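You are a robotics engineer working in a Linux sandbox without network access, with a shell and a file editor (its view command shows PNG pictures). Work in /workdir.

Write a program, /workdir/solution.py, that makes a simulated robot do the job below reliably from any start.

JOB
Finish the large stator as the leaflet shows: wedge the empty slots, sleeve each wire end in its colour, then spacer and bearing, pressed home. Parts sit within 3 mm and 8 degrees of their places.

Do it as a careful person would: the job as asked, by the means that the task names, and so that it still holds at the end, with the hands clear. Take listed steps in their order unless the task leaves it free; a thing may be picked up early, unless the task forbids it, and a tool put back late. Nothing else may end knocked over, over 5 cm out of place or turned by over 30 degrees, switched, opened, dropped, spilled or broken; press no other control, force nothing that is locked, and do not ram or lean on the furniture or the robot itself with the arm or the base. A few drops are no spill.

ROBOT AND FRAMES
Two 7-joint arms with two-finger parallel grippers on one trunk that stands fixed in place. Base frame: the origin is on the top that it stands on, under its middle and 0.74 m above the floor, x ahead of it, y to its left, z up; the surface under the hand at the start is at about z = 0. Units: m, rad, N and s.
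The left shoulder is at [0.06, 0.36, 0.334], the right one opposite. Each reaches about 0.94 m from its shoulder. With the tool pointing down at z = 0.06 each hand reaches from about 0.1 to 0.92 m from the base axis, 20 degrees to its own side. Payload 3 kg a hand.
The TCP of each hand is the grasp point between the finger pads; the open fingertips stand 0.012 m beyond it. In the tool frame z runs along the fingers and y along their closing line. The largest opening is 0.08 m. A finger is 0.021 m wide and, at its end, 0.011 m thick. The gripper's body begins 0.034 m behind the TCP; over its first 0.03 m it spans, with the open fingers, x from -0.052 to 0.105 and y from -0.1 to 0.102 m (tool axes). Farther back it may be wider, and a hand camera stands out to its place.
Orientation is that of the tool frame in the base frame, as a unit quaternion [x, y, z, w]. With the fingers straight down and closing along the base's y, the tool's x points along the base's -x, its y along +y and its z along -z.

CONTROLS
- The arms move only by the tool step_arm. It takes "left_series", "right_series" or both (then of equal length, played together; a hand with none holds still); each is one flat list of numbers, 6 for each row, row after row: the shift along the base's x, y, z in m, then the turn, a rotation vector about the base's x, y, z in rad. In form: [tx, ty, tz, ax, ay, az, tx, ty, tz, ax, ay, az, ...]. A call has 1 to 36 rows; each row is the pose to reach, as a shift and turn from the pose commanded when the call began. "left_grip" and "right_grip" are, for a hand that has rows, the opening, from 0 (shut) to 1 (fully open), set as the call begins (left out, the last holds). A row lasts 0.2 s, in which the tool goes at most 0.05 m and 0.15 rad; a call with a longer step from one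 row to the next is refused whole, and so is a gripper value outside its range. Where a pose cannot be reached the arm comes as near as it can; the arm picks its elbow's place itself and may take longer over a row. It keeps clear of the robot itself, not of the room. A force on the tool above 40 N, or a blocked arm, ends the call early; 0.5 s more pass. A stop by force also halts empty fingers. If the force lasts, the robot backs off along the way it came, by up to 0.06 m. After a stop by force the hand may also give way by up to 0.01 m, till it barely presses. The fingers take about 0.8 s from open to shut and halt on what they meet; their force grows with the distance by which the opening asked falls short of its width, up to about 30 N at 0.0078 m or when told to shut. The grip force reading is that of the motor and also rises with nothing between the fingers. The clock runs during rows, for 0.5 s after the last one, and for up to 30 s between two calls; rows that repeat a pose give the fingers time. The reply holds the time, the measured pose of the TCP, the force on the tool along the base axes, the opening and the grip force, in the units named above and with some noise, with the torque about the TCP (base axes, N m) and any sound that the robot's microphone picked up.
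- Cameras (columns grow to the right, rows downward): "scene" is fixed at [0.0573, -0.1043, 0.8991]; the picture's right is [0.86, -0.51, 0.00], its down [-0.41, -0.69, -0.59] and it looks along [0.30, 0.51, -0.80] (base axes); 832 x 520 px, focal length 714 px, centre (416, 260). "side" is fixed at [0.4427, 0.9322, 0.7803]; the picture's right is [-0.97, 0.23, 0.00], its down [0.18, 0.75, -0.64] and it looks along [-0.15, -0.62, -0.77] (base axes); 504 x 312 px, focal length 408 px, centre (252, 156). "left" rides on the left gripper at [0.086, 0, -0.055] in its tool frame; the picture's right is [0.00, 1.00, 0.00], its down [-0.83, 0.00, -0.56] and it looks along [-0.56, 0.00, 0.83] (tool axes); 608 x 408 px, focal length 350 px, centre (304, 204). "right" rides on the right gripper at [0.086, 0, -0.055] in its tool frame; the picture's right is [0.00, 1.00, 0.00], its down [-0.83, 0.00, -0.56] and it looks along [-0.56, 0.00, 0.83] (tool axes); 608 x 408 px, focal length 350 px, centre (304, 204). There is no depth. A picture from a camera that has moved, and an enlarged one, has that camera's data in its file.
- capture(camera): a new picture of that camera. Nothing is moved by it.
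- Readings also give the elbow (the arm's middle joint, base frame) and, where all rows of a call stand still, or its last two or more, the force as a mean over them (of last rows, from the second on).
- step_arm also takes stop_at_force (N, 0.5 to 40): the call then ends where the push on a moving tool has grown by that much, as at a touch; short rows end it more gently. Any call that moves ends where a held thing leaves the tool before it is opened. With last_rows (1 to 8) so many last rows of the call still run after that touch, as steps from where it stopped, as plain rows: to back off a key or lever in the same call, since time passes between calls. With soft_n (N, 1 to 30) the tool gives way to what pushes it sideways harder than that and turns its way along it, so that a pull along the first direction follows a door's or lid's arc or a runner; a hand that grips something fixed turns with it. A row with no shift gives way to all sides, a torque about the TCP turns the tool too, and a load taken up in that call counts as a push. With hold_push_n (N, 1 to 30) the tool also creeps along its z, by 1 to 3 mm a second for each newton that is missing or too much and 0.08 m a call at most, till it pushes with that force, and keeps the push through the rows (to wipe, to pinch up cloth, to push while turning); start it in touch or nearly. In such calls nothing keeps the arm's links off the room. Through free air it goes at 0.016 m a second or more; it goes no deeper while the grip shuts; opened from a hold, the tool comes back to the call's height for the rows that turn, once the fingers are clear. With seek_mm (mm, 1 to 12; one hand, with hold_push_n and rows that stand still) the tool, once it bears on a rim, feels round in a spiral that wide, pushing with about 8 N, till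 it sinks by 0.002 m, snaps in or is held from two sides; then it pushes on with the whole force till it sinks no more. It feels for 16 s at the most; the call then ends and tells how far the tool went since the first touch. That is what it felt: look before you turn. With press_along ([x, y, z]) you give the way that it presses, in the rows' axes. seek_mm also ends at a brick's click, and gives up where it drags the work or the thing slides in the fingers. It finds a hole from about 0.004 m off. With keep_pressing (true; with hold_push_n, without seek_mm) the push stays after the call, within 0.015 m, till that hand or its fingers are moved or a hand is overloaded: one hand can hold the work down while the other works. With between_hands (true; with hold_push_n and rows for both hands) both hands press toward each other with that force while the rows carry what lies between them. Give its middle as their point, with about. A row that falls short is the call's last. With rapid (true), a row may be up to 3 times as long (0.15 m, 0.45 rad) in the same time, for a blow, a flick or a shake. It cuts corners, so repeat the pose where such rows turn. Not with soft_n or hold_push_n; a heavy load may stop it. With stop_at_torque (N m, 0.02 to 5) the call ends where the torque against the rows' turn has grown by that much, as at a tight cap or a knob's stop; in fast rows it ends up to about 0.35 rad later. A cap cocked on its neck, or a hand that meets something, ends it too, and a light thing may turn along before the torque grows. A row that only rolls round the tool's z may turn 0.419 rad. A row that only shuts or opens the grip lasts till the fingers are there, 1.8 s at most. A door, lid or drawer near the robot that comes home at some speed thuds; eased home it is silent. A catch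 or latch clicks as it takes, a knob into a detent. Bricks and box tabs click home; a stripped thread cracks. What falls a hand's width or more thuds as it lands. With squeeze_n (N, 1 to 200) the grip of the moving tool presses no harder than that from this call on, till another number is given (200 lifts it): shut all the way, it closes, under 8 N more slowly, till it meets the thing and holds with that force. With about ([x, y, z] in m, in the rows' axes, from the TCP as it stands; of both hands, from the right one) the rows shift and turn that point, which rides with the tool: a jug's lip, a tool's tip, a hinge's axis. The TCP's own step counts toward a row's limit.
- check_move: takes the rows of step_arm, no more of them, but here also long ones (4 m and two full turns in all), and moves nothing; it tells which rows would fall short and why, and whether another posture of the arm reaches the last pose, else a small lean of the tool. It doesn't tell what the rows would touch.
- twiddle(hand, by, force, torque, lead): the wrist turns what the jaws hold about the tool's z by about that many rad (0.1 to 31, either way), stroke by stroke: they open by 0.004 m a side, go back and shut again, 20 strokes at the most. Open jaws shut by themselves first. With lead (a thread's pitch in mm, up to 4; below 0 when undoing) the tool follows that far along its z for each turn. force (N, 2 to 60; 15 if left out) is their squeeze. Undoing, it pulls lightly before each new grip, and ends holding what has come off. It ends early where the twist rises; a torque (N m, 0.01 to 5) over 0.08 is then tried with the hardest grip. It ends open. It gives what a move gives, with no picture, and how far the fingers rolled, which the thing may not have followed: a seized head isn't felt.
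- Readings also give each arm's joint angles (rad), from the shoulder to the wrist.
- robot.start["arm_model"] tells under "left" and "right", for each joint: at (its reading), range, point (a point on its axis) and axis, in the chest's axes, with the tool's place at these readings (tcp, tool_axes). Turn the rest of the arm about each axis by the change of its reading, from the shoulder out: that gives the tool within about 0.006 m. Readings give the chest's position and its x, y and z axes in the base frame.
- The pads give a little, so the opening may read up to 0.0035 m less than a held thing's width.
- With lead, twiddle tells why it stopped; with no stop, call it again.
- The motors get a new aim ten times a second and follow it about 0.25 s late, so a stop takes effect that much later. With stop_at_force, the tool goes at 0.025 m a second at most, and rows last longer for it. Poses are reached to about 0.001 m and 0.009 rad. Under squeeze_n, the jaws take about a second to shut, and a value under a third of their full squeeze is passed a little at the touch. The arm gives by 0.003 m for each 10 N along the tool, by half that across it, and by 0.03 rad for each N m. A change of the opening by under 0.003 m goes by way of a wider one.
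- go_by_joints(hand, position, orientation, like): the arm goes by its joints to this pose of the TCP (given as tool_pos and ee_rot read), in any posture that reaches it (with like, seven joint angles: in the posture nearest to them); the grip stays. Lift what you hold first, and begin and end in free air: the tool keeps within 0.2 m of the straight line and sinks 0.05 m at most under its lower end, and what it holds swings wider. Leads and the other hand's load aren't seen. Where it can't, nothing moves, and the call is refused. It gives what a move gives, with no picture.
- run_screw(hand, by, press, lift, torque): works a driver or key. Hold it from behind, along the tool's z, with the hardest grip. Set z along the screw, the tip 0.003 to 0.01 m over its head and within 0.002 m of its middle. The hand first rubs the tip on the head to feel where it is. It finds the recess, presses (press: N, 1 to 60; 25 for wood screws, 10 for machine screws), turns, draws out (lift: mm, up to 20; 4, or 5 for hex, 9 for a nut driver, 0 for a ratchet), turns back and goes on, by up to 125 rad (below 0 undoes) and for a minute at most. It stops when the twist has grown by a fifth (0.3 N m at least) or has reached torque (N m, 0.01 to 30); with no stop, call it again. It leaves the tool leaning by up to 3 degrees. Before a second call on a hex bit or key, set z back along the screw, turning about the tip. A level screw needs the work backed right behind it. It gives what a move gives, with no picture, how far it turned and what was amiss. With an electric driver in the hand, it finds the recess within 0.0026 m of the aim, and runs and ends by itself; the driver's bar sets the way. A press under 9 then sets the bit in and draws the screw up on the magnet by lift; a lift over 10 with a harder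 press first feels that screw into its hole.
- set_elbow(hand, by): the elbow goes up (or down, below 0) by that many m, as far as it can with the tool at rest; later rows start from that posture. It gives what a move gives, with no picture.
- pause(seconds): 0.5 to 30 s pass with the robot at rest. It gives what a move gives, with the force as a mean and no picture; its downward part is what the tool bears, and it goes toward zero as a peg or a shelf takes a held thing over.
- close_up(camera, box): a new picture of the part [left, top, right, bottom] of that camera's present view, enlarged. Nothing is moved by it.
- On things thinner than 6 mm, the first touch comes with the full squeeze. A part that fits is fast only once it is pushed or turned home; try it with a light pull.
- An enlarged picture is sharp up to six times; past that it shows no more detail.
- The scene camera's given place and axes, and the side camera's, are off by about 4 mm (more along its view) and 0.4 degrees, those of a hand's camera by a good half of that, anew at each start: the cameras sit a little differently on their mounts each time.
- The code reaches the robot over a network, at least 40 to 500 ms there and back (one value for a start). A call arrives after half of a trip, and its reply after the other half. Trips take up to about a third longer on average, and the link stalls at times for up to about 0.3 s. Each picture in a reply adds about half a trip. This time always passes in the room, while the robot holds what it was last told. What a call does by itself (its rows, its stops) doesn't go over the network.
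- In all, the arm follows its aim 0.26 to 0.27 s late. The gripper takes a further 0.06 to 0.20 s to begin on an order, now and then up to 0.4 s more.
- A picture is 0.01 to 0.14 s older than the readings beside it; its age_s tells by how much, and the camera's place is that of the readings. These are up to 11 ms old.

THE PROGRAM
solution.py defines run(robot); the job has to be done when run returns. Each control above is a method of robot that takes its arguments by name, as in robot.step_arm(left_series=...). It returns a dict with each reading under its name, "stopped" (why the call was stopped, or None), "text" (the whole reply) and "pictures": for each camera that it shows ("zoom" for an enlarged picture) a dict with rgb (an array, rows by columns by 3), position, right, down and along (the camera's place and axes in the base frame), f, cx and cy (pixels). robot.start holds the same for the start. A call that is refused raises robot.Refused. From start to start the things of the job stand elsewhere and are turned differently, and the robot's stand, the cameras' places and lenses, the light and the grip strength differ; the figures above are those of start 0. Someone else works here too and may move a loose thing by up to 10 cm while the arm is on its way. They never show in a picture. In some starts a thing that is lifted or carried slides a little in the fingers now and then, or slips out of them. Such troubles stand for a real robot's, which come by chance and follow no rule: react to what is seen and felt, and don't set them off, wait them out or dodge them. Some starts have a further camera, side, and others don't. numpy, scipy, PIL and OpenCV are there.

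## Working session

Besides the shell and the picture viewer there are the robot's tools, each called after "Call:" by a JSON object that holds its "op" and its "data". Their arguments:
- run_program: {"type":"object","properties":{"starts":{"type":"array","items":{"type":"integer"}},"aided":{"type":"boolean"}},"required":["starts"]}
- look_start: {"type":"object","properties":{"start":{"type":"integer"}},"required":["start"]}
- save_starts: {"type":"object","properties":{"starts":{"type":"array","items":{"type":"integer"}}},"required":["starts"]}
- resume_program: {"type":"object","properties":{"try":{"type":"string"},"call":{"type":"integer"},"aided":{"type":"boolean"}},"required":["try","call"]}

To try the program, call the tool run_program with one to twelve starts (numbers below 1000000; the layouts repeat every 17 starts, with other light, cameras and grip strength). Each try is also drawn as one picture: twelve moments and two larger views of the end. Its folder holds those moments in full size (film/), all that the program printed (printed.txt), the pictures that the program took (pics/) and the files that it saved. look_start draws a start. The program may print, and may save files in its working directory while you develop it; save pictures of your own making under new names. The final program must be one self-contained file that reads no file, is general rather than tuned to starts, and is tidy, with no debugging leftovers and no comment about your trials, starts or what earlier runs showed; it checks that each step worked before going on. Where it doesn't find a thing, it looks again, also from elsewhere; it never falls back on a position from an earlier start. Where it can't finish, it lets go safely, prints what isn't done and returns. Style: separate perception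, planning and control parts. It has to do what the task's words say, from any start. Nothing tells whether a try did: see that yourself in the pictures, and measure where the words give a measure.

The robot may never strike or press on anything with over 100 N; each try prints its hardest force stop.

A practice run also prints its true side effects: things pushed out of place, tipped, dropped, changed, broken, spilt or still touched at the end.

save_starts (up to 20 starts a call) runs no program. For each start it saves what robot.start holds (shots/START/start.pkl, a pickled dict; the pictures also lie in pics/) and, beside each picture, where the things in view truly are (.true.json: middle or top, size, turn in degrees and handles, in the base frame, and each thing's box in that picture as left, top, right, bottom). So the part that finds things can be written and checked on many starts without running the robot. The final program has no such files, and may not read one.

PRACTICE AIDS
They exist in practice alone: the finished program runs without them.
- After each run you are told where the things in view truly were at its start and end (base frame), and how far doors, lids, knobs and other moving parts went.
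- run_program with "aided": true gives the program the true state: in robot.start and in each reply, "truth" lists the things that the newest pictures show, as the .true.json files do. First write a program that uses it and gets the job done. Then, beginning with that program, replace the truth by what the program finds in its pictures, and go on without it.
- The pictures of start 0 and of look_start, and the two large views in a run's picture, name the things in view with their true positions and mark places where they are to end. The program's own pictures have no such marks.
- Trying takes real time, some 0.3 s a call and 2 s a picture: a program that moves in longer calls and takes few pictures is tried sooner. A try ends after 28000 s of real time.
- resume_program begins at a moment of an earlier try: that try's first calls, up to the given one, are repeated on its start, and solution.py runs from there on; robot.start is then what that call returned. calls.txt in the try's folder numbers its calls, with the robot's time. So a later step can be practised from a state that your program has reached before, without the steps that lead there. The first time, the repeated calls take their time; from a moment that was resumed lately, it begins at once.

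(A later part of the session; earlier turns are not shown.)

```bash
cd /workdir; cat src/30_plan.py
```

```text
# ==========================================================================
# Planning: kinematics, free room, and the choice of hand, grasp and posture
# ==========================================================================

DOWN = pose(axes=np.diag([-1.0, 1.0, -1.0]))
FULL_OPENING = 0.08
TRAVEL_HEIGHT = 0.18        # of the TCP between strokes
SHORT_STROKE = 0.05
APPROACH, LETTING_GO = 10 * MM, 6 * MM      # by how much the fingers then stand wider than the part
TALLEST, FARTHEST = 0.28, 0.64              # height and depth allowed for where the table has not been searched
FINGERTIP, FINGER_WIDTH = 12 * MM, 21 * MM
HOVER = 2.5 * MM            # a stroke that ends in a touch is planned to this far above it
YAWS = np.arange(0, 360, 10) * DEG
TILTS = np.array([0, 6, -6, 12, -12, 18, -18, 23, -23, 30, -30, 40, -40, 50, -50]) * DEG
LYING_TILTS = np.array([45, 40, 35, 30, -30, -25, -20]) * DEG
ELBOW_SWINGS = (0.0, 0.7, -0.7, 1.5, -1.5)
# Postures from folded ahead to turned outward, with the shoulder edge-on to the work.  Any way may lead over them.
FOLDED = np.array([(0.6, -0.8, 0.0, 2.45, 0.0, 1.4, -0.8), (0.0, -0.8, 0.0, 2.45, 0.0, 1.4, -0.8),
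                   (-1.2, -0.8, 0.0, 2.45, 0.0, 1.4, -0.8), (0.0, 0.2, -1.3, 1.8, 0.2, 1.3, -0.8),
                   (0.85, 0.25, -2.15, 1.95, 0.2, 1.3, -0.8)])
PARKED = {'left': FOLDED[-1], 'right': FOLDED[1]}
LEAST_ROOM = 0.3            # of the margin wished for

# Low and high corners in the tool frame: body, block, plug, camera rod, camera, camera's back, wrist.
HAND_BODY = np.array([((-33, -103, -110), (33, 101, -34)), ((-54, -19, -85), (-30, 19, -45)),
                      ((-54, -45, -85), (-30, -19, -53)), ((30, -18, -75), (75, 18, -51)),
                      ((75, -14, -75), (106, 14, -49)), ((30, -20, -110), (112, 20, -62)),
                      ((-45, -45, -170), (45, 100, -110))]) * MM


def hand_boxes(opening, load=None):
    """The hand's body, its fingers at this opening, and the corners of what they hold."""
    half, gape, boxes = FINGER_WIDTH / 2, opening / 2, []
    for side in (-1, 1):
        for thick, back, front in ((11 * MM, -8 * MM, FINGERTIP), (27 * MM, -40 * MM, -8 * MM)):
            ys = sorted((side * gape, side * (gape + thick)))
            boxes.append(((-half, ys[0], back), (half, ys[1], front)))
    if load is not None:
        boxes.append((load.min(0), load.max(0)))
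    return np.concatenate([HAND_BODY, boxes])


class Chain:
    """The kinematics of one arm, for many postures at once."""

    def __init__(self, start, hand):
        model = start['arm_model'][hand]
        chest = pose(start['chest position'], np.array(start['chest axes']).T)
        self.zero = np.array(model['at'])
        self.low, self.high = np.array(model['range']).T
        self.low[1] = max(self.low[1], -1.4)      # leaning back farther, the arm comes too near its own foot
        self.points = carried(chest, np.array(model['point']))
        self.axes = np.array(model['axis']) @ chest[:3, :3].T
        self.axes /= np.linalg.norm(self.axes, axis=1, keepdims=True)
        self.tool = chest @ pose(model['tcp'], Rotation.from_matrix(np.array(model['tool_axes']).T).as_matrix())
        self.twists = np.zeros((7, 4, 4))
        self.twists[:, :3, :3] = np.cross(np.eye(3), self.axes[:, None])
        self.twists[:, :3, 3] = np.cross(self.points, self.axes)

    def forward(self, postures):
        """The tool's poses, and a point and the direction of each joint's axis."""
        angles = (postures - self.zero).T[..., None, None]
        links = np.eye(4) + np.sin(angles) * self.twists[:, None] + (1 - np.cos(angles)) * (self.twists @ self.twists)[:, None]
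        for j in range(1, 7):
            links[j] = links[j - 1] @ links[j]
        points = np.einsum('jnab,jb->nja', links[..., :3, :], np.c_[self.points, np.ones(7)])
        return links[6] @ self.tool, points, np.einsum('jnab,jb->nja', links[..., :3, :3], self.axes)

    def inverse(self, goals, postures, steps):
        """Postures near the given ones for these tool poses, and whether each got there."""
        postures, errors, busy = postures.copy(), np.ones(len(goals)), np.arange(len(goals))
        for _ in range(steps):
            tools, points, axes = self.forward(postures[busy])
            twist = goals[busy, :3, :3] @ tools[:, :3, :3].transpose(0, 2, 1)
            angle = np.arccos(np.clip((np.trace(twist, 0, 1, 2) - 1) / 2, -0.999, 1))
            twist = (twist[:, [2, 0, 1], [1, 2, 0]] - twist[:, [1, 2, 0], [2, 0, 1]]) / np.sinc(angle / np.pi)[:, None] / 2
            error = np.c_[goals[busy, :3, 3] - tools[:, :3, 3], 0.3 * twist]
            errors[busy] = np.linalg.norm(error, axis=1) + (angle > 1)
            weights = np.sqrt(np.clip(self.slack(postures[busy]) / 0.15, 0.2, 1))
            slopes = np.concatenate([np.cross(axes, tools[:, None, :3, 3] - points), 0.3 * axes], 2) * weights[..., None]
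            step = slopes @ np.linalg.solve(slopes.transpose(0, 2, 1) @ slopes + 1e-4 * np.eye(6), error[..., None])
            step = step[..., 0] * weights
            step /= np.maximum(1, np.abs(step).max(1, keepdims=True) / 0.5)
            before, postures[busy] = postures[busy], np.clip(postures[busy] + step, self.low + 0.012, self.high - 0.012)
            busy = busy[np.abs(postures[busy] - before).max(1) > 0.0005]
            if not len(busy):
                break
        return postures, errors < MM

    def slack(self, postures):
        return np.minimum(postures - self.low, self.high - postures)

    def seeds(self, goals):
        """For each goal, first guesses with the elbow swung to several sides, and some by chance."""
        hand = np.sign(self.axes[0, 2])
        offset = goals[:, :2, 3] - 0.2 * goals[:, :2, 2] - self.points[0, :2]
        heading = hand * np.arctan2(offset[:, 1], offset[:, 0])
        roll = heading - hand * np.arctan2(-goals[:, 1, 0], -goals[:, 0, 0])
        middle = (self.low[6] + self.high[6]) / 2
        seeds = np.tile([0, -0.3, 0, 2.5, 0, 0.9, 0], (len(goals), len(ELBOW_SWINGS), 1))
        seeds[..., 0], seeds[..., 2] = heading[:, None] - np.array(ELBOW_SWINGS), np.array(ELBOW_SWINGS) * hand
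        seeds[..., 6] = ((roll - middle + np.pi) % (2 * np.pi) - np.pi + middle)[:, None]
        chance = np.random.default_rng(0).uniform(self.low, self.high, (len(goals), min(12, 2 + 100 // len(goals)), 7))
        chance[..., 0], chance[..., 3] = heading[:, None] - chance[..., 2] * hand, 2.5
        return np.clip(np.concatenate([seeds, chance], 1), self.low + 0.1, self.high - 0.1)

    def spheres(self, postures):
        """Spheres (centre and radius) round the arm from its shoulder to its elbow, and from there to its hand."""
        tools, points, axes = self.forward(postures)

        def along(first, last, radius, count):
            centres = first[:, None] + np.linspace(0, 1, count)[:, None] * (last - first)[:, None]
            return np.concatenate([centres, np.full(centres.shape[:2] + (1,), radius)], 2)

        shoulder, elbow, wrist = points[:, 1], points[:, 3], points[:, 5]
        flange = tools[:, :3, 3] - 0.16 * tools[:, :3, 2]
        upper = [along(shoulder - 0.07 * axes[:, 1], shoulder + 0.07 * axes[:, 1], 0.062, 4),
                 along(shoulder, points[:, 2], 0.062, 6)]
        middle, beside = (elbow + 2 * wrist) / 3, 0.08 * axes[:, 5]
        lower = [along(elbow, middle, 0.062, 5), along(middle + 0.6 * beside, wrist + beside, 0.05, 3),
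                 along(wrist, flange - 0.085 * tools[:, :3, 2], 0.056, 2),
                 along(flange, flange - 0.045 * tools[:, :3, 2], 0.048, 2)]
        return np.concatenate(upper, 1), np.concatenate(lower, 1)

    def foot(self):
        """Spheres round the arm's foot and column, with the distance that the robot keeps from them."""
        x, y, _ = self.points[0]
        return np.array([[x + dx, y, z, radius] for dx, z, radius in (
            (0, 0.0, 0.104), (0, 0.04, 0.104), (0, 0.08, 0.10), (0, 0.12, 0.094), (0, 0.16, 0.07), (0, 0.20, 0.07),
            (0, 0.24, 0.07), (0, 0.28, 0.07), (-0.05, 0.02, 0.12), (-0.1, 0.02, 0.11))])


def spheres(points, radius, margin):
    """Obstacles are rows of a centre, a radius and the margin wished for round it."""
    points = np.asarray(points, float).reshape(-1, 3)
    return np.c_[points, np.broadcast_to(radius, len(points)), np.full(len(points), margin)]


def obstacles_of(scene, aim=None):
    """Spheres round all that is known on the table, but for the part, wire or shaft at the aim."""
    groups = [spheres([(0.0, 0, z) for z in (0.0, 0.04, 0.08)], 0.055, 15 * MM),
              spheres([(-0.01 - 0.1 * z, 0, z) for z in np.arange(0.1, 0.8, 0.01)], np.linspace(0.04, 0.07, 70), 15 * MM)]
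    if scene.stator is None:
        return np.vstack(groups)
    posts = [spheres(carried(part.middle, grid([0.0], [0.0], span(part.shape.length / 2 - 2 * MM, 4 * MM))),
                     part.shape.width / 2, 12 * MM) for part in scene.parts if part.shape not in RINGS]
    posts += [spheres(carried(part.middle, arc((0, 0, 0), part.shape.width / 2 - 5 * MM, 8)[:, :3]), 6 * MM, 12 * MM)
              for part in scene.parts if part.shape in RINGS]
    for rack in scene.racks:
        if not any(part.shape is WEDGE and gap(part.pose, rack) < RACK_LENGTH / 2 for part in scene.parts):
            posts += [spheres(carried(rack, grid([station], [0.0], PEG_TOP - np.arange(2, 12, 3) * MM)), 2 * MM, 7 * MM)
                      for station in RACK_STATIONS]
    for angle in WIRE_ANGLES:
        heights = np.arange(78, 115, 3) * MM
        sleeved = any(seat.shape is SLEEVE and seat.angle == angle and seat.state != 'empty' for seat in scene.seats)
        posts.append(spheres(carried(scene.stator @ turn(z=angle), grid([SLEEVE.radius], [0.0], heights)),
                             np.where(sleeved & (heights < SLEEVE.home), SLEEVE.width / 2, MM), 7 * MM))
    posts.append(spheres(carried(scene.stator, grid([0.0], [0.0], np.arange(81, 110, 4) * MM)), 6 * MM, 7 * MM))
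    groups += [post for post in posts
               if aim is None or np.linalg.norm(post[:, :2].mean(0) - aim[:2, 3]) > 5 * MM]
    disc = grid(span(60 * MM, 6 * MM), span(60 * MM, 6 * MM), [WINDING_TOP - 4 * MM])
    groups.append(spheres(carried(scene.stator, disc[np.hypot(*disc[:, :2].T) < 56 * MM]), 4 * MM, 3 * MM))
    wall = np.vstack([arc((0, 0, z), STATOR_RADIUS - 6 * MM, 40)[:, :3] for z in np.arange(20, 61, 10) * MM])
    groups.append(spheres(carried(scene.stator, wall), 7 * MM, 8 * MM))
    nest = grid(span(NEST_DEPTH / 2 - 6 * MM, 8.5 * MM), span(NEST_WIDTH / 2 - 6 * MM, 8.5 * MM), [NEST_TOP - 7 * MM])
    groups.append(spheres(carried(scene.stator, nest[np.hypot(*nest[:, :2].T) > 45 * MM]), 8 * MM, 4 * MM))
    for rack in scene.racks:
        board = grid(span(72 * MM, 9 * MM), span(14 * MM, 7 * MM), [RACK_TOP / 2])
        groups.append(spheres(carried(rack, board), RACK_TOP / 2 + MM, 4 * MM))
    if scene.leaflet is not None:
        y, rise = grid(span(LEAFLET_WIDTH / 2 + 0.015, 0.015), np.linspace(0, 1, 21)).T
        face = np.c_[rise * LEAFLET_LEAN + 16 * MM, y, rise * LEAFLET_HEIGHT - 8 * MM]
        groups.append(spheres(carried(scene.leaflet, face), 20 * MM, 16 * MM))
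    return np.vstack(groups)


def room_round_boxes(tools, boxes, obstacles):
    """For each tool pose, the least distance of its boxes from an obstacle, in margins."""
    obstacles = np.broadcast_to(obstacles, (len(tools),) + obstacles.shape[-2:])
    local = ((obstacles[..., :3] - tools[:, None, :3, 3]) @ tools[:, :3, :3]).astype(np.float32)
    distance = np.inf
    for low, high in boxes.astype(np.float32):
        outside = local - np.clip(local, low, high)
        distance = np.minimum(distance, np.einsum('ijk,ijk->ij', outside, outside))
    return ((np.sqrt(distance) - obstacles[..., 3]) / obstacles[..., 4]).min(1, initial=1.0)


@dataclass
class Stroke:
    """A way straight down to a pose: the pose above it, and the posture in which the arm starts there."""
    hand: str
    low: np.ndarray
    high: np.ndarray
    posture: np.ndarray
    cost: float
    index: int      # of its low pose among those asked for


def cheapest_first(plans):
    return sorted(plans, key=lambda plan: plan.cost)


class Planner:
    def __init__(self, start, scene):
        self.scene = scene
        self.chains = {hand: Chain(start, hand) for hand in HANDS}
        self.postures = {hand: np.array(start[f'{hand}_joint angles']) for hand in HANDS}
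        self.trails = {hand: [] for hand in HANDS}      # the postures that each arm has been through
        self.failed = []
        self.feet = np.vstack([chain.foot() for chain in self.chains.values()])
        self.idle_arm = {hand: np.concatenate(self.chains[other].spheres(PARKED[other][None]), 1)[0]
                         for hand, other in zip(HANDS, HANDS[::-1])}

    def headroom(self, points):
        """How far these points are from the table, from unsearched things on it, and from the wall behind it."""
        floor, wall = TALLEST, FARTHEST
        if self.scene.leaflet is not None:
            floor = TALLEST * (np.linalg.norm(points[..., :2] - self.scene.stator[:2, 3], axis=-1) > WORK_RADIUS + 0.1)
            wall = max(wall, self.scene.leaflet[0, 3] + LEAFLET_DEPTH - 20 * MM)
        return np.minimum(points[..., 2] - floor, wall - points[..., 0])

    def hand_room(self, tools, boxes, obstacles, least_margin=MM):
        """Free room round the hand, in margins up to 1, from the things, the arms' feet and the table."""
        obstacles = np.vstack([obstacles, spheres(self.feet[:, :3], self.feet[:, 3] - 2 * MM, 15 * MM)])
        obstacles[:, 4] = np.maximum(obstacles[:, 4], least_margin)
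        obstacles = obstacles[cdist(obstacles[:, :3], tools[:, :3, 3]).min(1) - obstacles[:, 3] < 0.23]
        room = np.concatenate([room_round_boxes(tools[k:k + 200], boxes, obstacles) for k in range(0, len(tools), 200)])
        for k, box in enumerate(boxes):
            corners = grid(*box.T) @ tools[:, :3, :3].transpose(0, 2, 1) + tools[:, None, :3, 3]
            margin = max(least_margin, 12 * MM if k < len(HAND_BODY) else MM)
            room = np.minimum(room, self.headroom(corners).min(1) / margin)
        return room

    def arm_room(self, hand, postures, obstacles):
        """Free room round the arm's links, and between its hand and its own upper arm or the other arm."""
        chain, margin = self.chains[hand], 30 * MM
        upper, lower = chain.spheres(postures)
        links = np.concatenate([upper[:, -2:], lower], 1)
        obstacles = np.vstack([obstacles[::5, :4], self.feet, self.idle_arm[hand] + [0, 0, 0, 25 * MM]])
        distance = (cdist(links[..., :3].reshape(-1, 3), obstacles[:, :3]) - obstacles[:, 3]).min(1)
        distance = np.minimum(distance.reshape(links.shape[:2]), self.headroom(links)) - links[..., 3]
        shoulder, wrist = upper[:, :7, None], lower[:, None, 4:] + [0, 0, 0, 15 * MM]
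        own = np.linalg.norm(shoulder[..., :3] - wrist[..., :3], axis=-1) - shoulder[..., 3] - wrist[..., 3]
< truncated lines 244-269 >
            keep = there & (room > LEAST_ROOM)
            if not keep.any():
                break
            postures, goals, index, room, slack = (array[keep] for array in (postures, goals, index, room, slack))
            if rise == 1:
                costs = (4 * (1 - room) + 2 * np.clip(1 - slack / 0.25, 0, 1) ** 2 + 1.5 * (1 - onward)
                         + 0.4 * np.abs(postures[:, 2]) + np.maximum(np.abs(postures[:, 4]) - 1.2, 0)
                         + 0.05 * np.abs(postures - self.postures[hand]).sum(1) + self.doubts(hand, lows[index], postures))
                for k, goal, posture, cost in zip(index, goals, postures, costs):
                    if k not in found or cost < found[k].cost:
                        found[k] = Stroke(hand, lows[k], goal, posture, cost, k)
        return cheapest_first(found.values())

    def doubts(self, hand, lows, postures):
        """The extra cost of strokes that are like those that have failed."""
        return sum(3.0 * (np.linalg.norm(lows[:, :3, 3] - stroke.low[:3, 3], axis=1) < 0.02)
                   * (np.abs(postures - stroke.posture).max(1) < 0.5) for stroke in self.failed if stroke.hand == hand)

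    def route(self, hand, start, goal, boxes):
        """Postures to go through, by straight lines in the joints, or None: the shortest way on a roadmap."""
        chain, obstacles = self.chains[hand], obstacles_of(self.scene)

        def rooms(postures):
            tools = chain.forward(postures)[0]
            return self.hand_room(tools, boxes, obstacles, 20 * MM), self.arm_room(hand, postures, obstacles), tools[:, 2, 3]

        ends = np.array([start, goal])
        end_hand, end_arm, _ = rooms(ends)

        def fit(postures):
            hand_room, arm_room, height = rooms(postures)
            wanted = (end_hand - 0.1 + 2 * cdist(postures, ends, 'chebyshev')).min(1)
            return (hand_room >= np.minimum(wanted, 0.95)) & (arm_room >= min(end_arm.min() - 0.1, 0.6)), height

        def clear(one, other):
            good, height = fit(np.linspace(one, other, int(np.abs(other - one).max() / 0.05) + 3))
            return good.all() and height.min() > min(height[0], height[-1]) - 0.03

        random = np.random.default_rng(0)
        for count in (100, 0, 500):
            shares = np.clip(random.uniform(-0.5, 1.5, (count, 1)), 0, 1)
            nodes = start + shares * (goal - start) + random.normal(size=(count, 7)) * random.uniform(0.05, 0.6, (count, 1))
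            nodes = np.clip(np.vstack([FOLDED, *self.trails[hand][-8:], nodes]), chain.low + 0.03, chain.high - 0.03)
            way = shortest_way(np.vstack([ends, nodes[fit(nodes)[0]]]), clear)
            if way:
                return way
        return None


def shortest_way(nodes, clear):
    """The shortest way from the first node to the second, or None.  Its legs are checked as they are needed."""
    lengths, checked = cdist(nodes, nodes) + 0.5, set()
    for _ in range(40 + len(nodes) // 2):
        before, path = dijkstra(lengths, indices=1, return_predecessors=True)[1], [0]
        if before[0] < 0:
            break
        while path[-1] != 1:
            path.append(before[path[-1]])
        for leg in zip(path, path[1:]):
            if leg not in checked and not clear(*nodes[list(leg)]):
                lengths[leg] = lengths[leg[::-1]] = 0
                break
            checked.add(leg)
        else:
            return list(nodes[path[1:]])
    return None


@dataclass
class Grip:
    """How the tool holds a part."""
    held: np.ndarray      # the part's pose in the tool frame
    width: float
    opening: float        # of the fingers on their way to it
    hover: float          # over zero where the fingertips go down till they touch the ground
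    cost: float


@dataclass
class Transfer:
    """How a part gets from one place to another."""
    part: Part
    grip: Grip
    pick: Stroke
    place: Stroke
    cost: float


def on_corner(tilt, roll=0.0):
    """The tool's pose, leaning about the closing line, that has the fingertips' lowest edge at the origin."""
    return turn(y=tilt) @ turn(x=roll) @ DOWN @ shift(np.copysign(FINGER_WIDTH / 2, tilt), 0, -FINGERTIP)


def fingertips(tilt, height, roll=0.0):
    """That pose, shifted so that the pads' middle at this height is over the origin."""
    aside = min(FINGER_WIDTH / 2, height / np.tan(max(2 * abs(tilt), 1e-6)))
    return shift(np.copysign(1, tilt) * aside) @ on_corner(tilt, roll)


def grips(shape):
    """The grips on a part's top end from which it can be fitted: from above, and from the side for one that lies."""
    result = []
    for tilt in TILTS:
        tool = shift(z=shape.hold - FINGERTIP + on_corner(tilt)[2, 3]) @ turn(y=tilt) @ DOWN
        result += [Grip(np.linalg.inv(roll @ tool), width, width + APPROACH, 0.0, 3 * abs(tilt))
                   for roll, _, width in sides_of(shape)]
    for tilt in LYING_TILTS:      # the hand leans over the top end, and the pads cover 7 mm of it
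        side, height = np.sign(tilt), shape.thickness / 2
        beyond = min(height / np.tan(abs(tilt)), FINGER_WIDTH * np.cos(tilt))
        lying = shift(side * (7 * MM - beyond), 0, height) @ turn(y=side * np.pi / 2)
        result.append(Grip(np.linalg.inv(on_corner(tilt)) @ lying, shape.width, shape.width + APPROACH, HOVER,
                           1 + 3 * (np.pi / 2 - abs(tilt))))
    return result


def symmetries(shape):
    return np.array([turn(z=yaw) for yaw in ((0, np.pi) if shape is WEDGE else YAWS)])


def plan_picks(planner, hand, part, grip):
    """Strokes that take the part in this grip, with the fingers closing level."""
    if part.leaning:
        return []
    poses = part.pose @ symmetries(part.shape)
    if part.shape is not WEDGE:
        poses = np.vstack([poses, poses @ shift(z=-part.shape.length) @ turn(y=np.pi)])
    tools = shift(z=grip.hover) @ poses @ np.linalg.inv(grip.held)
    usable = (np.abs(tools[:, 2, 1]) < 6 * DEG) & (tools[:, 2, 2] < -0.5) & (part.upright != bool(grip.hover))
    return planner.strokes(hand, tools[usable], grip.opening, part.middle)


def plan_places(planner, hand, seat, grip):
    """Strokes that bring a part in this grip into its seat."""
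    target = seat.pose(planner.scene.stator, seat.shape.release)
    tools = target @ symmetries(seat.shape) @ np.linalg.inv(grip.held)
    return planner.strokes(hand, tools, grip.width + LETTING_GO, target)


def plan_transfer(planner, parts, seat, active):
    """The best way to take one of these like parts to the seat, or None.  The active hand is preferred."""
    options = [(grip.cost + 2.5 * (hand != active), hand, grip) for hand in HANDS for grip in grips(seat.shape)]
    transfers = []
    for handicap, hand, grip in sorted(options, key=lambda option: option[0]):
        if transfers and transfers[0].cost < handicap + 1:
            break
        picks = [(part, pick) for part in parts for pick in plan_picks(planner, hand, part, grip)[:2]
                 if not transfers or handicap + pick.cost < transfers[0].cost]
        places = plan_places(planner, hand, seat, grip) if picks else []
        for part, pick in picks if places else []:
            place = min(places, key=lambda stroke: stroke.cost + 0.1 * np.abs(stroke.posture - pick.posture).sum())
            transfers.append(Transfer(part, grip, pick, place, handicap + pick.cost + place.cost))
        transfers = cheapest_first(transfers)
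    return transfers[0] if transfers else None


def order_seats(planner, seats):
    """The seats with the slots that are hardest for a grip from the side first: a fallen wedge gets the easiest."""
    def ease(seat):
        costs = [(grip.hover, grip.cost + stroke.cost) for hand in HANDS for grip in grips(WEDGE)
                 for stroke in plan_places(planner, hand, seat, grip)[:1]]
        return [-min((cost for hover, cost in costs if hover == kind), default=np.inf) for kind in (HOVER, 0.0)]

    slots = [seat for seat in seats if seat.shape is WEDGE]
    return sorted(slots, key=ease) + seats[len(slots):]


def breed_grips(planner, hand, part, axis, width, skew):
    """Pairs of a grip and a stroke that close along this axis of a part, give or take the skew.

    The yaw, tilt and roll of the tool, and where it grips, are drawn by chance and bred for free room.
    """
    shape, random = part.shape, np.random.default_rng(len(planner.failed))
    corners, opening = box_round(part.pose, shape), width + APPROACH * (1 if skew < 15 * DEG or shape in RINGS else 2)
    bottom = max(corners[:, 2].min(), planner.scene.ground(part.middle[:3, 3]) - 2 * MM)
    spare = max(corners[:, 2].max() - bottom - WEDGE.thickness, 0)
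    hover = HOVER * (spare < 5 * MM)
    base = shift(*part.middle[:2, 3], bottom + max(hover, 0.6 * MM)) @ turn(z=np.arctan2(-axis[0], axis[1]))
    limits = np.array([skew, 58 * DEG, min(spare / 0.05, 10 * DEG), min(np.ptp(corners @ base[:3, 0]) / 2 - 2 * MM, 10 * MM),
                       0 if hover else spare - 3 * MM, 1])
    weights = [shape not in RINGS, 1.5, 1, 1, 0.5, 0] * (limits > 0.5 * MM)
    obstacles = obstacles_of(planner.scene, part.middle)
    if shape not in RINGS:
        radius = shape.thickness / 2
        body = grid([0.0], [radius - shape.width / 2, shape.width / 2 - radius], span(shape.length / 2 - radius, 2 * MM))
        obstacles = np.vstack([obstacles, spheres(carried(shift(z=hover) @ part.middle, body), radius, 5 * MM)])

    def tools_for(draws):
        return np.array([base @ shift(along, 0, abs(lift) + abs(roll) * (opening / 2 + 11 * MM))
                         @ turn(z=yaw + np.pi * (half > 0)) @ fingertips(tilt, 3 * MM, roll)
                         for yaw, tilt, roll, along, lift, half in draws * limits])

    def fitness(tools):
        """The free room, or less where the pads don't reach well over the part's axis."""
        spine = carried(shift(z=hover) @ part.middle, grid([0.0], [0.0], span(shape.length / 2 - MM, MM)))
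        x, _, z = np.moveaxis((spine - tools[:, None, :3, 3]) @ tools[:, :3, :3], -1, 0)
        bite = np.minimum(FINGER_WIDTH / 2 - np.abs(x), FINGERTIP - z).max(1) / min(0.3 * shape.thickness, 2 * MM)
        grasp = np.where((bite > 1) & bool(hover), 1, bite * LEAST_ROOM)
        return np.minimum(planner.hand_room(tools, hand_boxes(opening), obstacles), np.minimum(grasp, 0.7))

    draws = random.uniform(-1, 1, (1200, 6))
    for _ in range(6):
        scores = fitness(tools_for(draws))
        order = np.argsort(-scores, kind='stable')[:200]
        fit, scores = (array[order[scores[order] > LEAST_ROOM]] for array in (draws, scores))
        young = np.repeat(draws[order[:80]], 8, 0) + random.normal(size=(640, 6)) * random.uniform(0.01, 0.15, (640, 1))
        draws = np.vstack([draws[order], np.clip(young, -1, 1)])
    costs = np.abs(fit) @ weights + 6 * (0.7 - scores) + (width == shape.length)
    return [(Grip(np.linalg.inv(shift(z=-hover) @ stroke.low) @ part.pose, width, opening, hover, costs[stroke.index]), stroke)
            for stroke in planner.strokes(hand, tools_for(fit), opening, part.middle)]


def plan_rough_picks(planner, hand, part):
    """Pairs of a grip and a stroke that get hold of a part in a tight place anyhow, the best first."""
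    shape, pairs = part.shape, []
    sides = [(axis, width) for axis, width in zip(part.pose[:3, :3].T, (shape.thickness, shape.width, shape.length))
             if abs(axis[2]) < 0.6]
    for skew in (45 * DEG,) if shape is not WEDGE and part.upright else (12 * DEG, 40 * DEG):
        for axis, width in sides if not pairs else []:
            pairs += breed_grips(planner, hand, part, axis, width, min(skew, 20 * DEG) if width == shape.length else skew)
    return sorted(pairs, key=lambda pair: pair[0].cost + pair[1].cost)


def plan_put_downs(planner, part, grip, pick):
    """Strokes that set a part on a bare spot of the table as it was picked, but for its heading."""
    tool = shift(z=-grip.hover) @ pick.low
    bottom = box_round(tool @ grip.held, part.shape)[:, 2].min()
    tool = shift(*-(tool @ grip.held @ shift(z=-part.shape.length / 2))[:2, 3], HOVER - bottom) @ tool
    tools = [spot @ turn(z=yaw) @ tool for spot in planner.scene.spots for yaw in YAWS[::3]]
    return planner.strokes(pick.hand, tools, grip.opening)


def plan_relocation(planner, part, seat, active):
    """The best way to move a part to a bare spot from where it can be taken to the seat, or None."""
    options = [(grip.cost + pick.cost + 2.5 * (hand != active), grip, pick)
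               for hand in HANDS for grip, pick in plan_rough_picks(planner, hand, part)[:1]]
    for cost, grip, pick in sorted(options, key=lambda option: option[0]):
        puts, transfers = plan_put_downs(planner, part, grip, pick), []
        for put in puts[:len(puts) // 2 + 1:len(puts) // 24 + 1]:
            moved = planner.scene.laid_down(part, put.low @ grip.held)
            onward = plan_transfer(planner, [moved], seat, pick.hand)
            if onward:
                transfers.append(Transfer(part, grip, pick, put, cost + put.cost + onward.cost))
            if len(transfers) > 3:
                break
        if transfers:
            return cheapest_first(transfers)[0]
    return None


def plan_press(planner, seat, active):
    """The best stroke that brings the fingertips down on the part in a seat, or None."""
    shape = seat.shape
    top, tilts = seat.pose(planner.scene.stator, shape.home + HOVER), np.repeat(TILTS[:11], len(symmetries(shape)))
    tools = [top @ shift(5 * MM * (shape is WEDGE and tilt == 0)) @ symmetry @ fingertips(tilt, 0.4 * MM)      # off the windings
             for tilt in TILTS[:11] for symmetry in symmetries(shape)]
    for hand in sorted(HANDS, key=lambda hand: hand != active):
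        strokes = planner.strokes(hand, tools, shape.straddle, top)
        if strokes:
            return min(strokes, key=lambda stroke: stroke.cost + 4 * abs(tilts[stroke.index]))
    return None


def plan_views(planner, hand, camera, point, distances):
    """Places at these distances from which the hand's camera sees the point from sides that differ widely."""
    views = []

    def unhidden(tool):
        sight = np.linspace(point, (tool @ camera)[:3, 3], 30)[2:]
        return (planner.scene.ground(sight) < sight[:, 2]).all()

    def likeness(stroke):
        return sum(2 * max(0, 2 - np.linalg.norm(rotation_between(view.high, stroke.high))) ** 2 for view in views)

    for distance in distances:
        back = pose(-carried(camera, np.array([0, 0, distance])))
        tools = [pose(point) @ turn(z=yaw) @ turn(y=tilt) @ DOWN @ back for yaw in YAWS[::2] for tilt in (0, 20 * DEG)]
        strokes = planner.strokes(hand, [tool for tool in tools if unhidden(tool)], FULL_OPENING, shortest=0)
        if strokes:
            views.append(min(strokes, key=lambda stroke: stroke.cost + likeness(stroke) + 4 * stroke.low[2, 0]))
    return views
```

```bash
cd /workdir; cat src/40_control.py src/90_debug.py; cat dev/b.sh dev/lf.sh
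```

```text
# ==========================================================================
# Control: one arm with its gripper and camera
# ==========================================================================

GUARD = 8.0      # a way down ends at this force


def floats(values):
    return [float(value) for value in np.ravel(values)]


class Arm:
    def __init__(self, robot, hand, planner):
        self.robot, self.hand, self.planner = robot, hand, planner
        self.reply = robot.start
        self.aim = self.pose
        self.load, self.gripped = None, 0.0      # the held part's corners in the tool frame, and the opening on it
        self.mount, self.cast = None, np.zeros(2)
        self.view = robot.start['pictures'][hand]
        self.view_size = np.array(self.view['rgb'].shape[1::-1])
        self.camera = np.linalg.inv(pose(self.pose[:3, 3], planner.chains[hand].tool[:3, :3])) @ camera_pose(self.view)

    def reading(self, name):
        return np.array(self.reply[f'{self.hand}_{name}'])

    @property
    def pose(self):
        return pose(self.reading('tool_pos'), Rotation.from_quat(self.reading('ee_rot')).as_matrix())

    @property
    def posture(self):
        return self.reading('joint angles')

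    @property
    def width(self):
        return float(self.reading('width'))

    def note(self, reply, goal):
        """Take in the reply to a move towards the goal.  Returns why it stopped early, or None."""
        self.reply = reply
        self.planner.postures[self.hand] = self.posture
        stopped = reply['stopped'] or ('out of reach' if 'out of reach' in reply['text'] else None)
        self.aim = self.pose if stopped else goal
        if 'heard' in reply['text']: log('  HEARD',reply['text'][reply['text'].index('heard'):][:60].replace('\n',' '),'t',reply['time']) #DBG
        if stopped and 'changed' not in stopped: log('  STOP',stopped,self.pose[:3,3],goal[:3,3]) #DBG
        if self.load is not None and (self.width < self.gripped / 2 or 'left the tool' in reply['text']):
            self.load = None
            raise Slip('the part slipped out of the fingers')
        return stopped

    def travel(self, posture, goal=None):
        """Go through free air to this posture, or to the tool pose that it stands for."""
        route = self.planner.route(self.hand, self.posture, posture, hand_boxes(self.width, self.load))
        if route is None:
            log('  no route',self.hand,self.posture.tolist(),posture.round(3).tolist()) #DBG
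            raise Setback('there is no clear way for the arm')
        for stop in route:
            self.planner.trails[self.hand].append(self.posture)
            self.hop(stop, goal if stop is route[-1] else None)

    def hop(self, posture, goal=None):
        """Go straight to a posture by the joints.

        Close to the robot's own body that is refused: such a hop is halved, and its last bit goes by rows.
        """
        tool = self.planner.chains[self.hand].forward(posture[None])[0][0] if goal is None else goal
        try:
            stopped = self.note(self.robot.go_by_joints(
                hand=self.hand, position=floats(tool[:3, 3]), like=floats(posture),
                orientation=floats(Rotation.from_matrix(tool[:3, :3]).as_quat())), tool)
        except self.robot.Refused:
            log('  refused',self.posture,posture) #DBG
            if np.abs(posture - self.posture).max() > 0.4 and np.linalg.norm(tool - self.aim) > 0.15:
                self.hop((self.posture + posture) / 2)
                return self.hop(posture, goal)
            stopped = self.move(tool) if self.reaches(tool) else 'out of reach'
        if np.abs(self.posture-posture).max()>.15: log('  other posture',self.posture,posture) #DBG
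        if stopped:
            raise Setback(f'the arm did not get there ({stopped})')

    def rows(self, goal, step):
        """Rows of step_arm for a straight line from the commanded pose to the goal."""
        move, twist = goal[:3, 3] - self.aim[:3, 3], rotation_between(self.aim, goal)
        count = int(np.clip(np.ceil(max(np.linalg.norm(move) / step, np.linalg.norm(twist) / 0.1)), 1, 33))
        return np.linspace(0, 1, count + 1)[1:, None] * np.r_[move, twist]

    def reaches(self, goal):
        reply = self.robot.check_move(**{f'{self.hand}_series': floats(self.rows(goal, 0.02))})
        if reply.get(f'{self.hand} hand would fall short'): log('  short',self.pose[:3,3],goal[:3,3],self.posture,reply['text']) #DBG
        return not reply.get(f'{self.hand} hand would fall short')

    def move(self, goal, step=0.02, rest=0, opening=None, force=None):
        """Move in a straight line, then rest for some rows.  Returns why it stopped early, or None."""
        rows = self.rows(goal, step)
        order = {f'{self.hand}_series': floats(np.vstack([rows] + [rows[-1]] * rest))}
        if opening is not None:
            order[f'{self.hand}_grip'] = float(min(opening / FULL_OPENING, 1))
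        if force is not None:
            order['stop_at_force'] = force
        return self.note(self.robot.step_arm(**order), goal)

    def glide(self, goal):
        """Move through what should be free air, feeling for things in the way, and come to rest."""
        stopped = self.move(goal, 5 * MM, rest=2, force=GUARD)
        if stopped:
            raise Setback(f'something is in the way ({stopped})')

    def rise(self, height):
        """Go straight up to this height, slowly at first."""
        for z, step in ((min(self.aim[2, 3] + 25 * MM, height), 5 * MM), (height, 0.02)):
            if z > self.aim[2, 3] + MM:
                self.move(shift(z=z - self.aim[2, 3]) @ self.aim, step)

    def grip(self, opening):
        """Set the fingers to this opening, and wait for them and the arm to come to rest."""
        self.move(self.aim, rest=1, opening=opening)

    def let_go(self, opening):
        self.load = None
        self.grip(opening)

    def picture(self, data):
        """A picture from the hand's camera.  Its place is reckoned from the tool's reading, so that the two agree."""
        position = self.pose[:3, 3] + camera_pose(data)[:3, :3] @ self.camera[:3, :3].T @ self.camera[:3, 3]
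        p=Picture(dict(data, position=position), np.eye(4) if self.mount is None else self.mount, self.cast); p.raw=camera_pose(data); return p #DBG
        return Picture(dict(data, position=position), np.eye(4) if self.mount is None else self.mount, self.cast)

    def close_up(self, corner, size):
        box = np.round(np.r_[corner, corner + size]).astype(int).tolist()
        self.last=self.robot.close_up(camera=self.hand, box=box); return self.last['pictures']['zoom'] #DBG
        return self.robot.close_up(camera=self.hand, box=box)['pictures']['zoom']

    def look(self, points):
        """A picture enlarged as far as it still holds these points."""
        local = carried(np.linalg.inv(self.pose @ self.camera), np.array(points))
        pixels = [self.view['cx'], self.view['cy']] + self.view['f'] * local[:, :2] / np.maximum(local[:, 2:], 0.01)
        size = self.view_size * np.clip((np.ptp(pixels, axis=0) / self.view_size).max(), 0.2, 1)
        middle = (pixels.min(0) + pixels.max(0)) / 2
        return self.picture(self.close_up(np.clip(middle - size / 2, 0, self.view_size - size), size))

    def overview(self):
        """The camera's whole view at twice its size, from four enlarged quarters."""
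        half = self.view_size // 2
        quarters = [[self.close_up(half * (column, row), half) for column in (0, 1)] for row in (0, 1)]
        rgb = np.vstack([np.hstack([quarter['rgb'] for quarter in row]) for row in quarters])
        picture = self.picture(dict(quarters[0][0], rgb=rgb))
        picture.balance()
        self.cast = picture.cast
        return picture




from PIL import Image as _Image
_count=[0]
np.set_printoptions(suppress=True,precision=3,linewidth=200,legacy='1.25')
def show(name,picture,edges):
    im=np.clip(picture.rgb,0,255).astype(np.uint8)
    for u in picture.project(edges[:,:3]): cv2.circle(im,tuple(int(v) for v in np.round(np.clip(u,-1e4,1e4)*8)),8,(0,255,0),-1,cv2.LINE_AA,3)
    _count[0]+=1; _Image.fromarray(im).save('d%03d_%s.jpg'%(_count[0],name),quality=90)
def log(*a):
    with open('log.txt','a') as f: print(*a,file=f)

def things_of(reply):
    T=reply.get('truth') or []
    return T.get('things',[]) if isinstance(T,dict) else T
def true_held(reply,frame,part):
    mid=carried(frame,np.array([0,0,-part.shape.length/2]))
    for t in things_of(reply):
        if part.shape.name in t['name'] and np.linalg.norm(mid-t['centre'])<.02 and 'rack' not in t['name']:
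            log('    TRUE-est',((t['centre']-mid)*1e3).round(1),'tilt',t.get('tilt'),'est tilt',round(np.arccos(min(1,frame[2,2]))/DEG,1))
def truth(robot,scene):
    for t in things_of(robot.capture(camera='scene')):
        if any(k in t['name'] for k in('wedge','sleeve','spacer','shielded','large stator')) and (t.get('tilt') or 'rack' in t['name']): log('    T',t['name'],t['centre'],t['yaw'],t['tilt'])
def log_plan(tag,seat,t,job):
    log(tag,seat,t.pick.hand,round(t.cost,2),'tilt',round(np.arcsin(t.pick.low[2,0])/DEG),round(np.arcsin(t.place.low[2,0])/DEG),'w',round(t.grip.width*1e3),'side' if t.grip.hover else '','t',job.arm.reply['time'])
DROPS={}
_rng=[None]
def maybe_drop(job,part):
    if DROPS.get(part.colour,0)<=0 or job.transfer.place.low[2,3]<.06: return
    if part.colour=='white' and job.tries[job.seat]>1: return
    DROPS[part.colour]-=1; HIDE.add(part.colour)
    arm=job.arm
    if _rng[0] is None: _rng[0]=np.random.default_rng(int(abs(job.robot.start['pictures']['left']['rgb'].sum()))%100000)
    route=job.planner.route(arm.hand,arm.posture,job.transfer.place.posture,hand_boxes(arm.width,arm.load))
    f=_rng[0].uniform(.05,.8)*len(route)
    for stop in route[:int(f)]: arm.hop(stop)
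    arm.hop(arm.posture+(route[int(f)]-arm.posture)*(f%1))
    log('FORCED DROP',part.colour,arm.pose[:3,3])
    arm.let_go(.05); arm.grip(.05); truth(job.robot,job.scene)
    raise Slip('forced')
import pickle as _pickle, copy as _copy
def _plain(o):
    if isinstance(o,Picture): return dict(_kind='Picture',**dict(o.__dict__,rgb=np.round(o.rgb).clip(0,255).astype(np.uint8),tensors={}))
    if isinstance(o,Shape): return dict(_kind='Shape',name=o.name)
    if isinstance(o,(Part,Seat,Scene)): return dict(_kind=type(o).__name__,**{k:_plain(v) for k,v in o.__dict__.items()})
    if isinstance(o,list): return [_plain(v) for v in o]
    return o
def record(tag,reply,**kw):
    with open('r%03d_%s.pkl'%(_count[0]+1,tag),'wb') as f: _pickle.dump(dict({k:_plain(v) for k,v in kw.items()},truth=things_of(reply)),f)

HIDE=set()
def only_seats(keep):
    """keep: wedge angles in degrees and colours"""
    global order_seats,find_racks
    fs,fr,ins=order_seats,find_racks,Job.insert
    order_seats=lambda p,s:[x for k,x in enumerate(fs(p,s)) if (k if x.shape is WEDGE else x.colour) in keep]
    def racks(p,s):
        r,parts=fr(p,s); return r,[replace(x,colour='hidden') if x.colour in HIDE else x for x in parts]
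    find_racks=racks
    def insert(self,seat): ins(self,seat); HIDE.clear()
    Job.insert=insert
def stress():
    global run
    _run=run
    def run(robot):
        r=np.random.default_rng(int(robot.start['pictures']['scene']['rgb'].sum())%100000)
        c=str(r.choice(SLEEVE_COLOURS)); ring=str(r.choice(['brass','brass','steel']))
        DROPS.update({'white':1,c:1,ring:1}); only_seats({3,c,'brass',ring}); log('STRESS',DROPS)
        _run(robot)
#!/bin/bash
# dev/b.sh [python lines appended]
cd /workdir; cat src/*.py > solution.py; for a in "$@"; do echo "$a" >> solution.py; done; python3 -m py_compile solution.py && echo built
#!/bin/bash
# filtered full log: dev/lf.sh run [extra exclude]
grep -v -E "^  seat |^  stator |^collars|^stator score|^calibrate|^survey|lying\?|loose 1|T .* rack${2:+|$2}" /workdir/runs/$1/log.txt | sed 's/array//g; s/stopped in row/row/; s/the commanded pose.*one//; s/  */ /g; s/\[ /[/g; s/ ,/,/g; s/ \]/]/g' | cut -c1-${W:-170}
```

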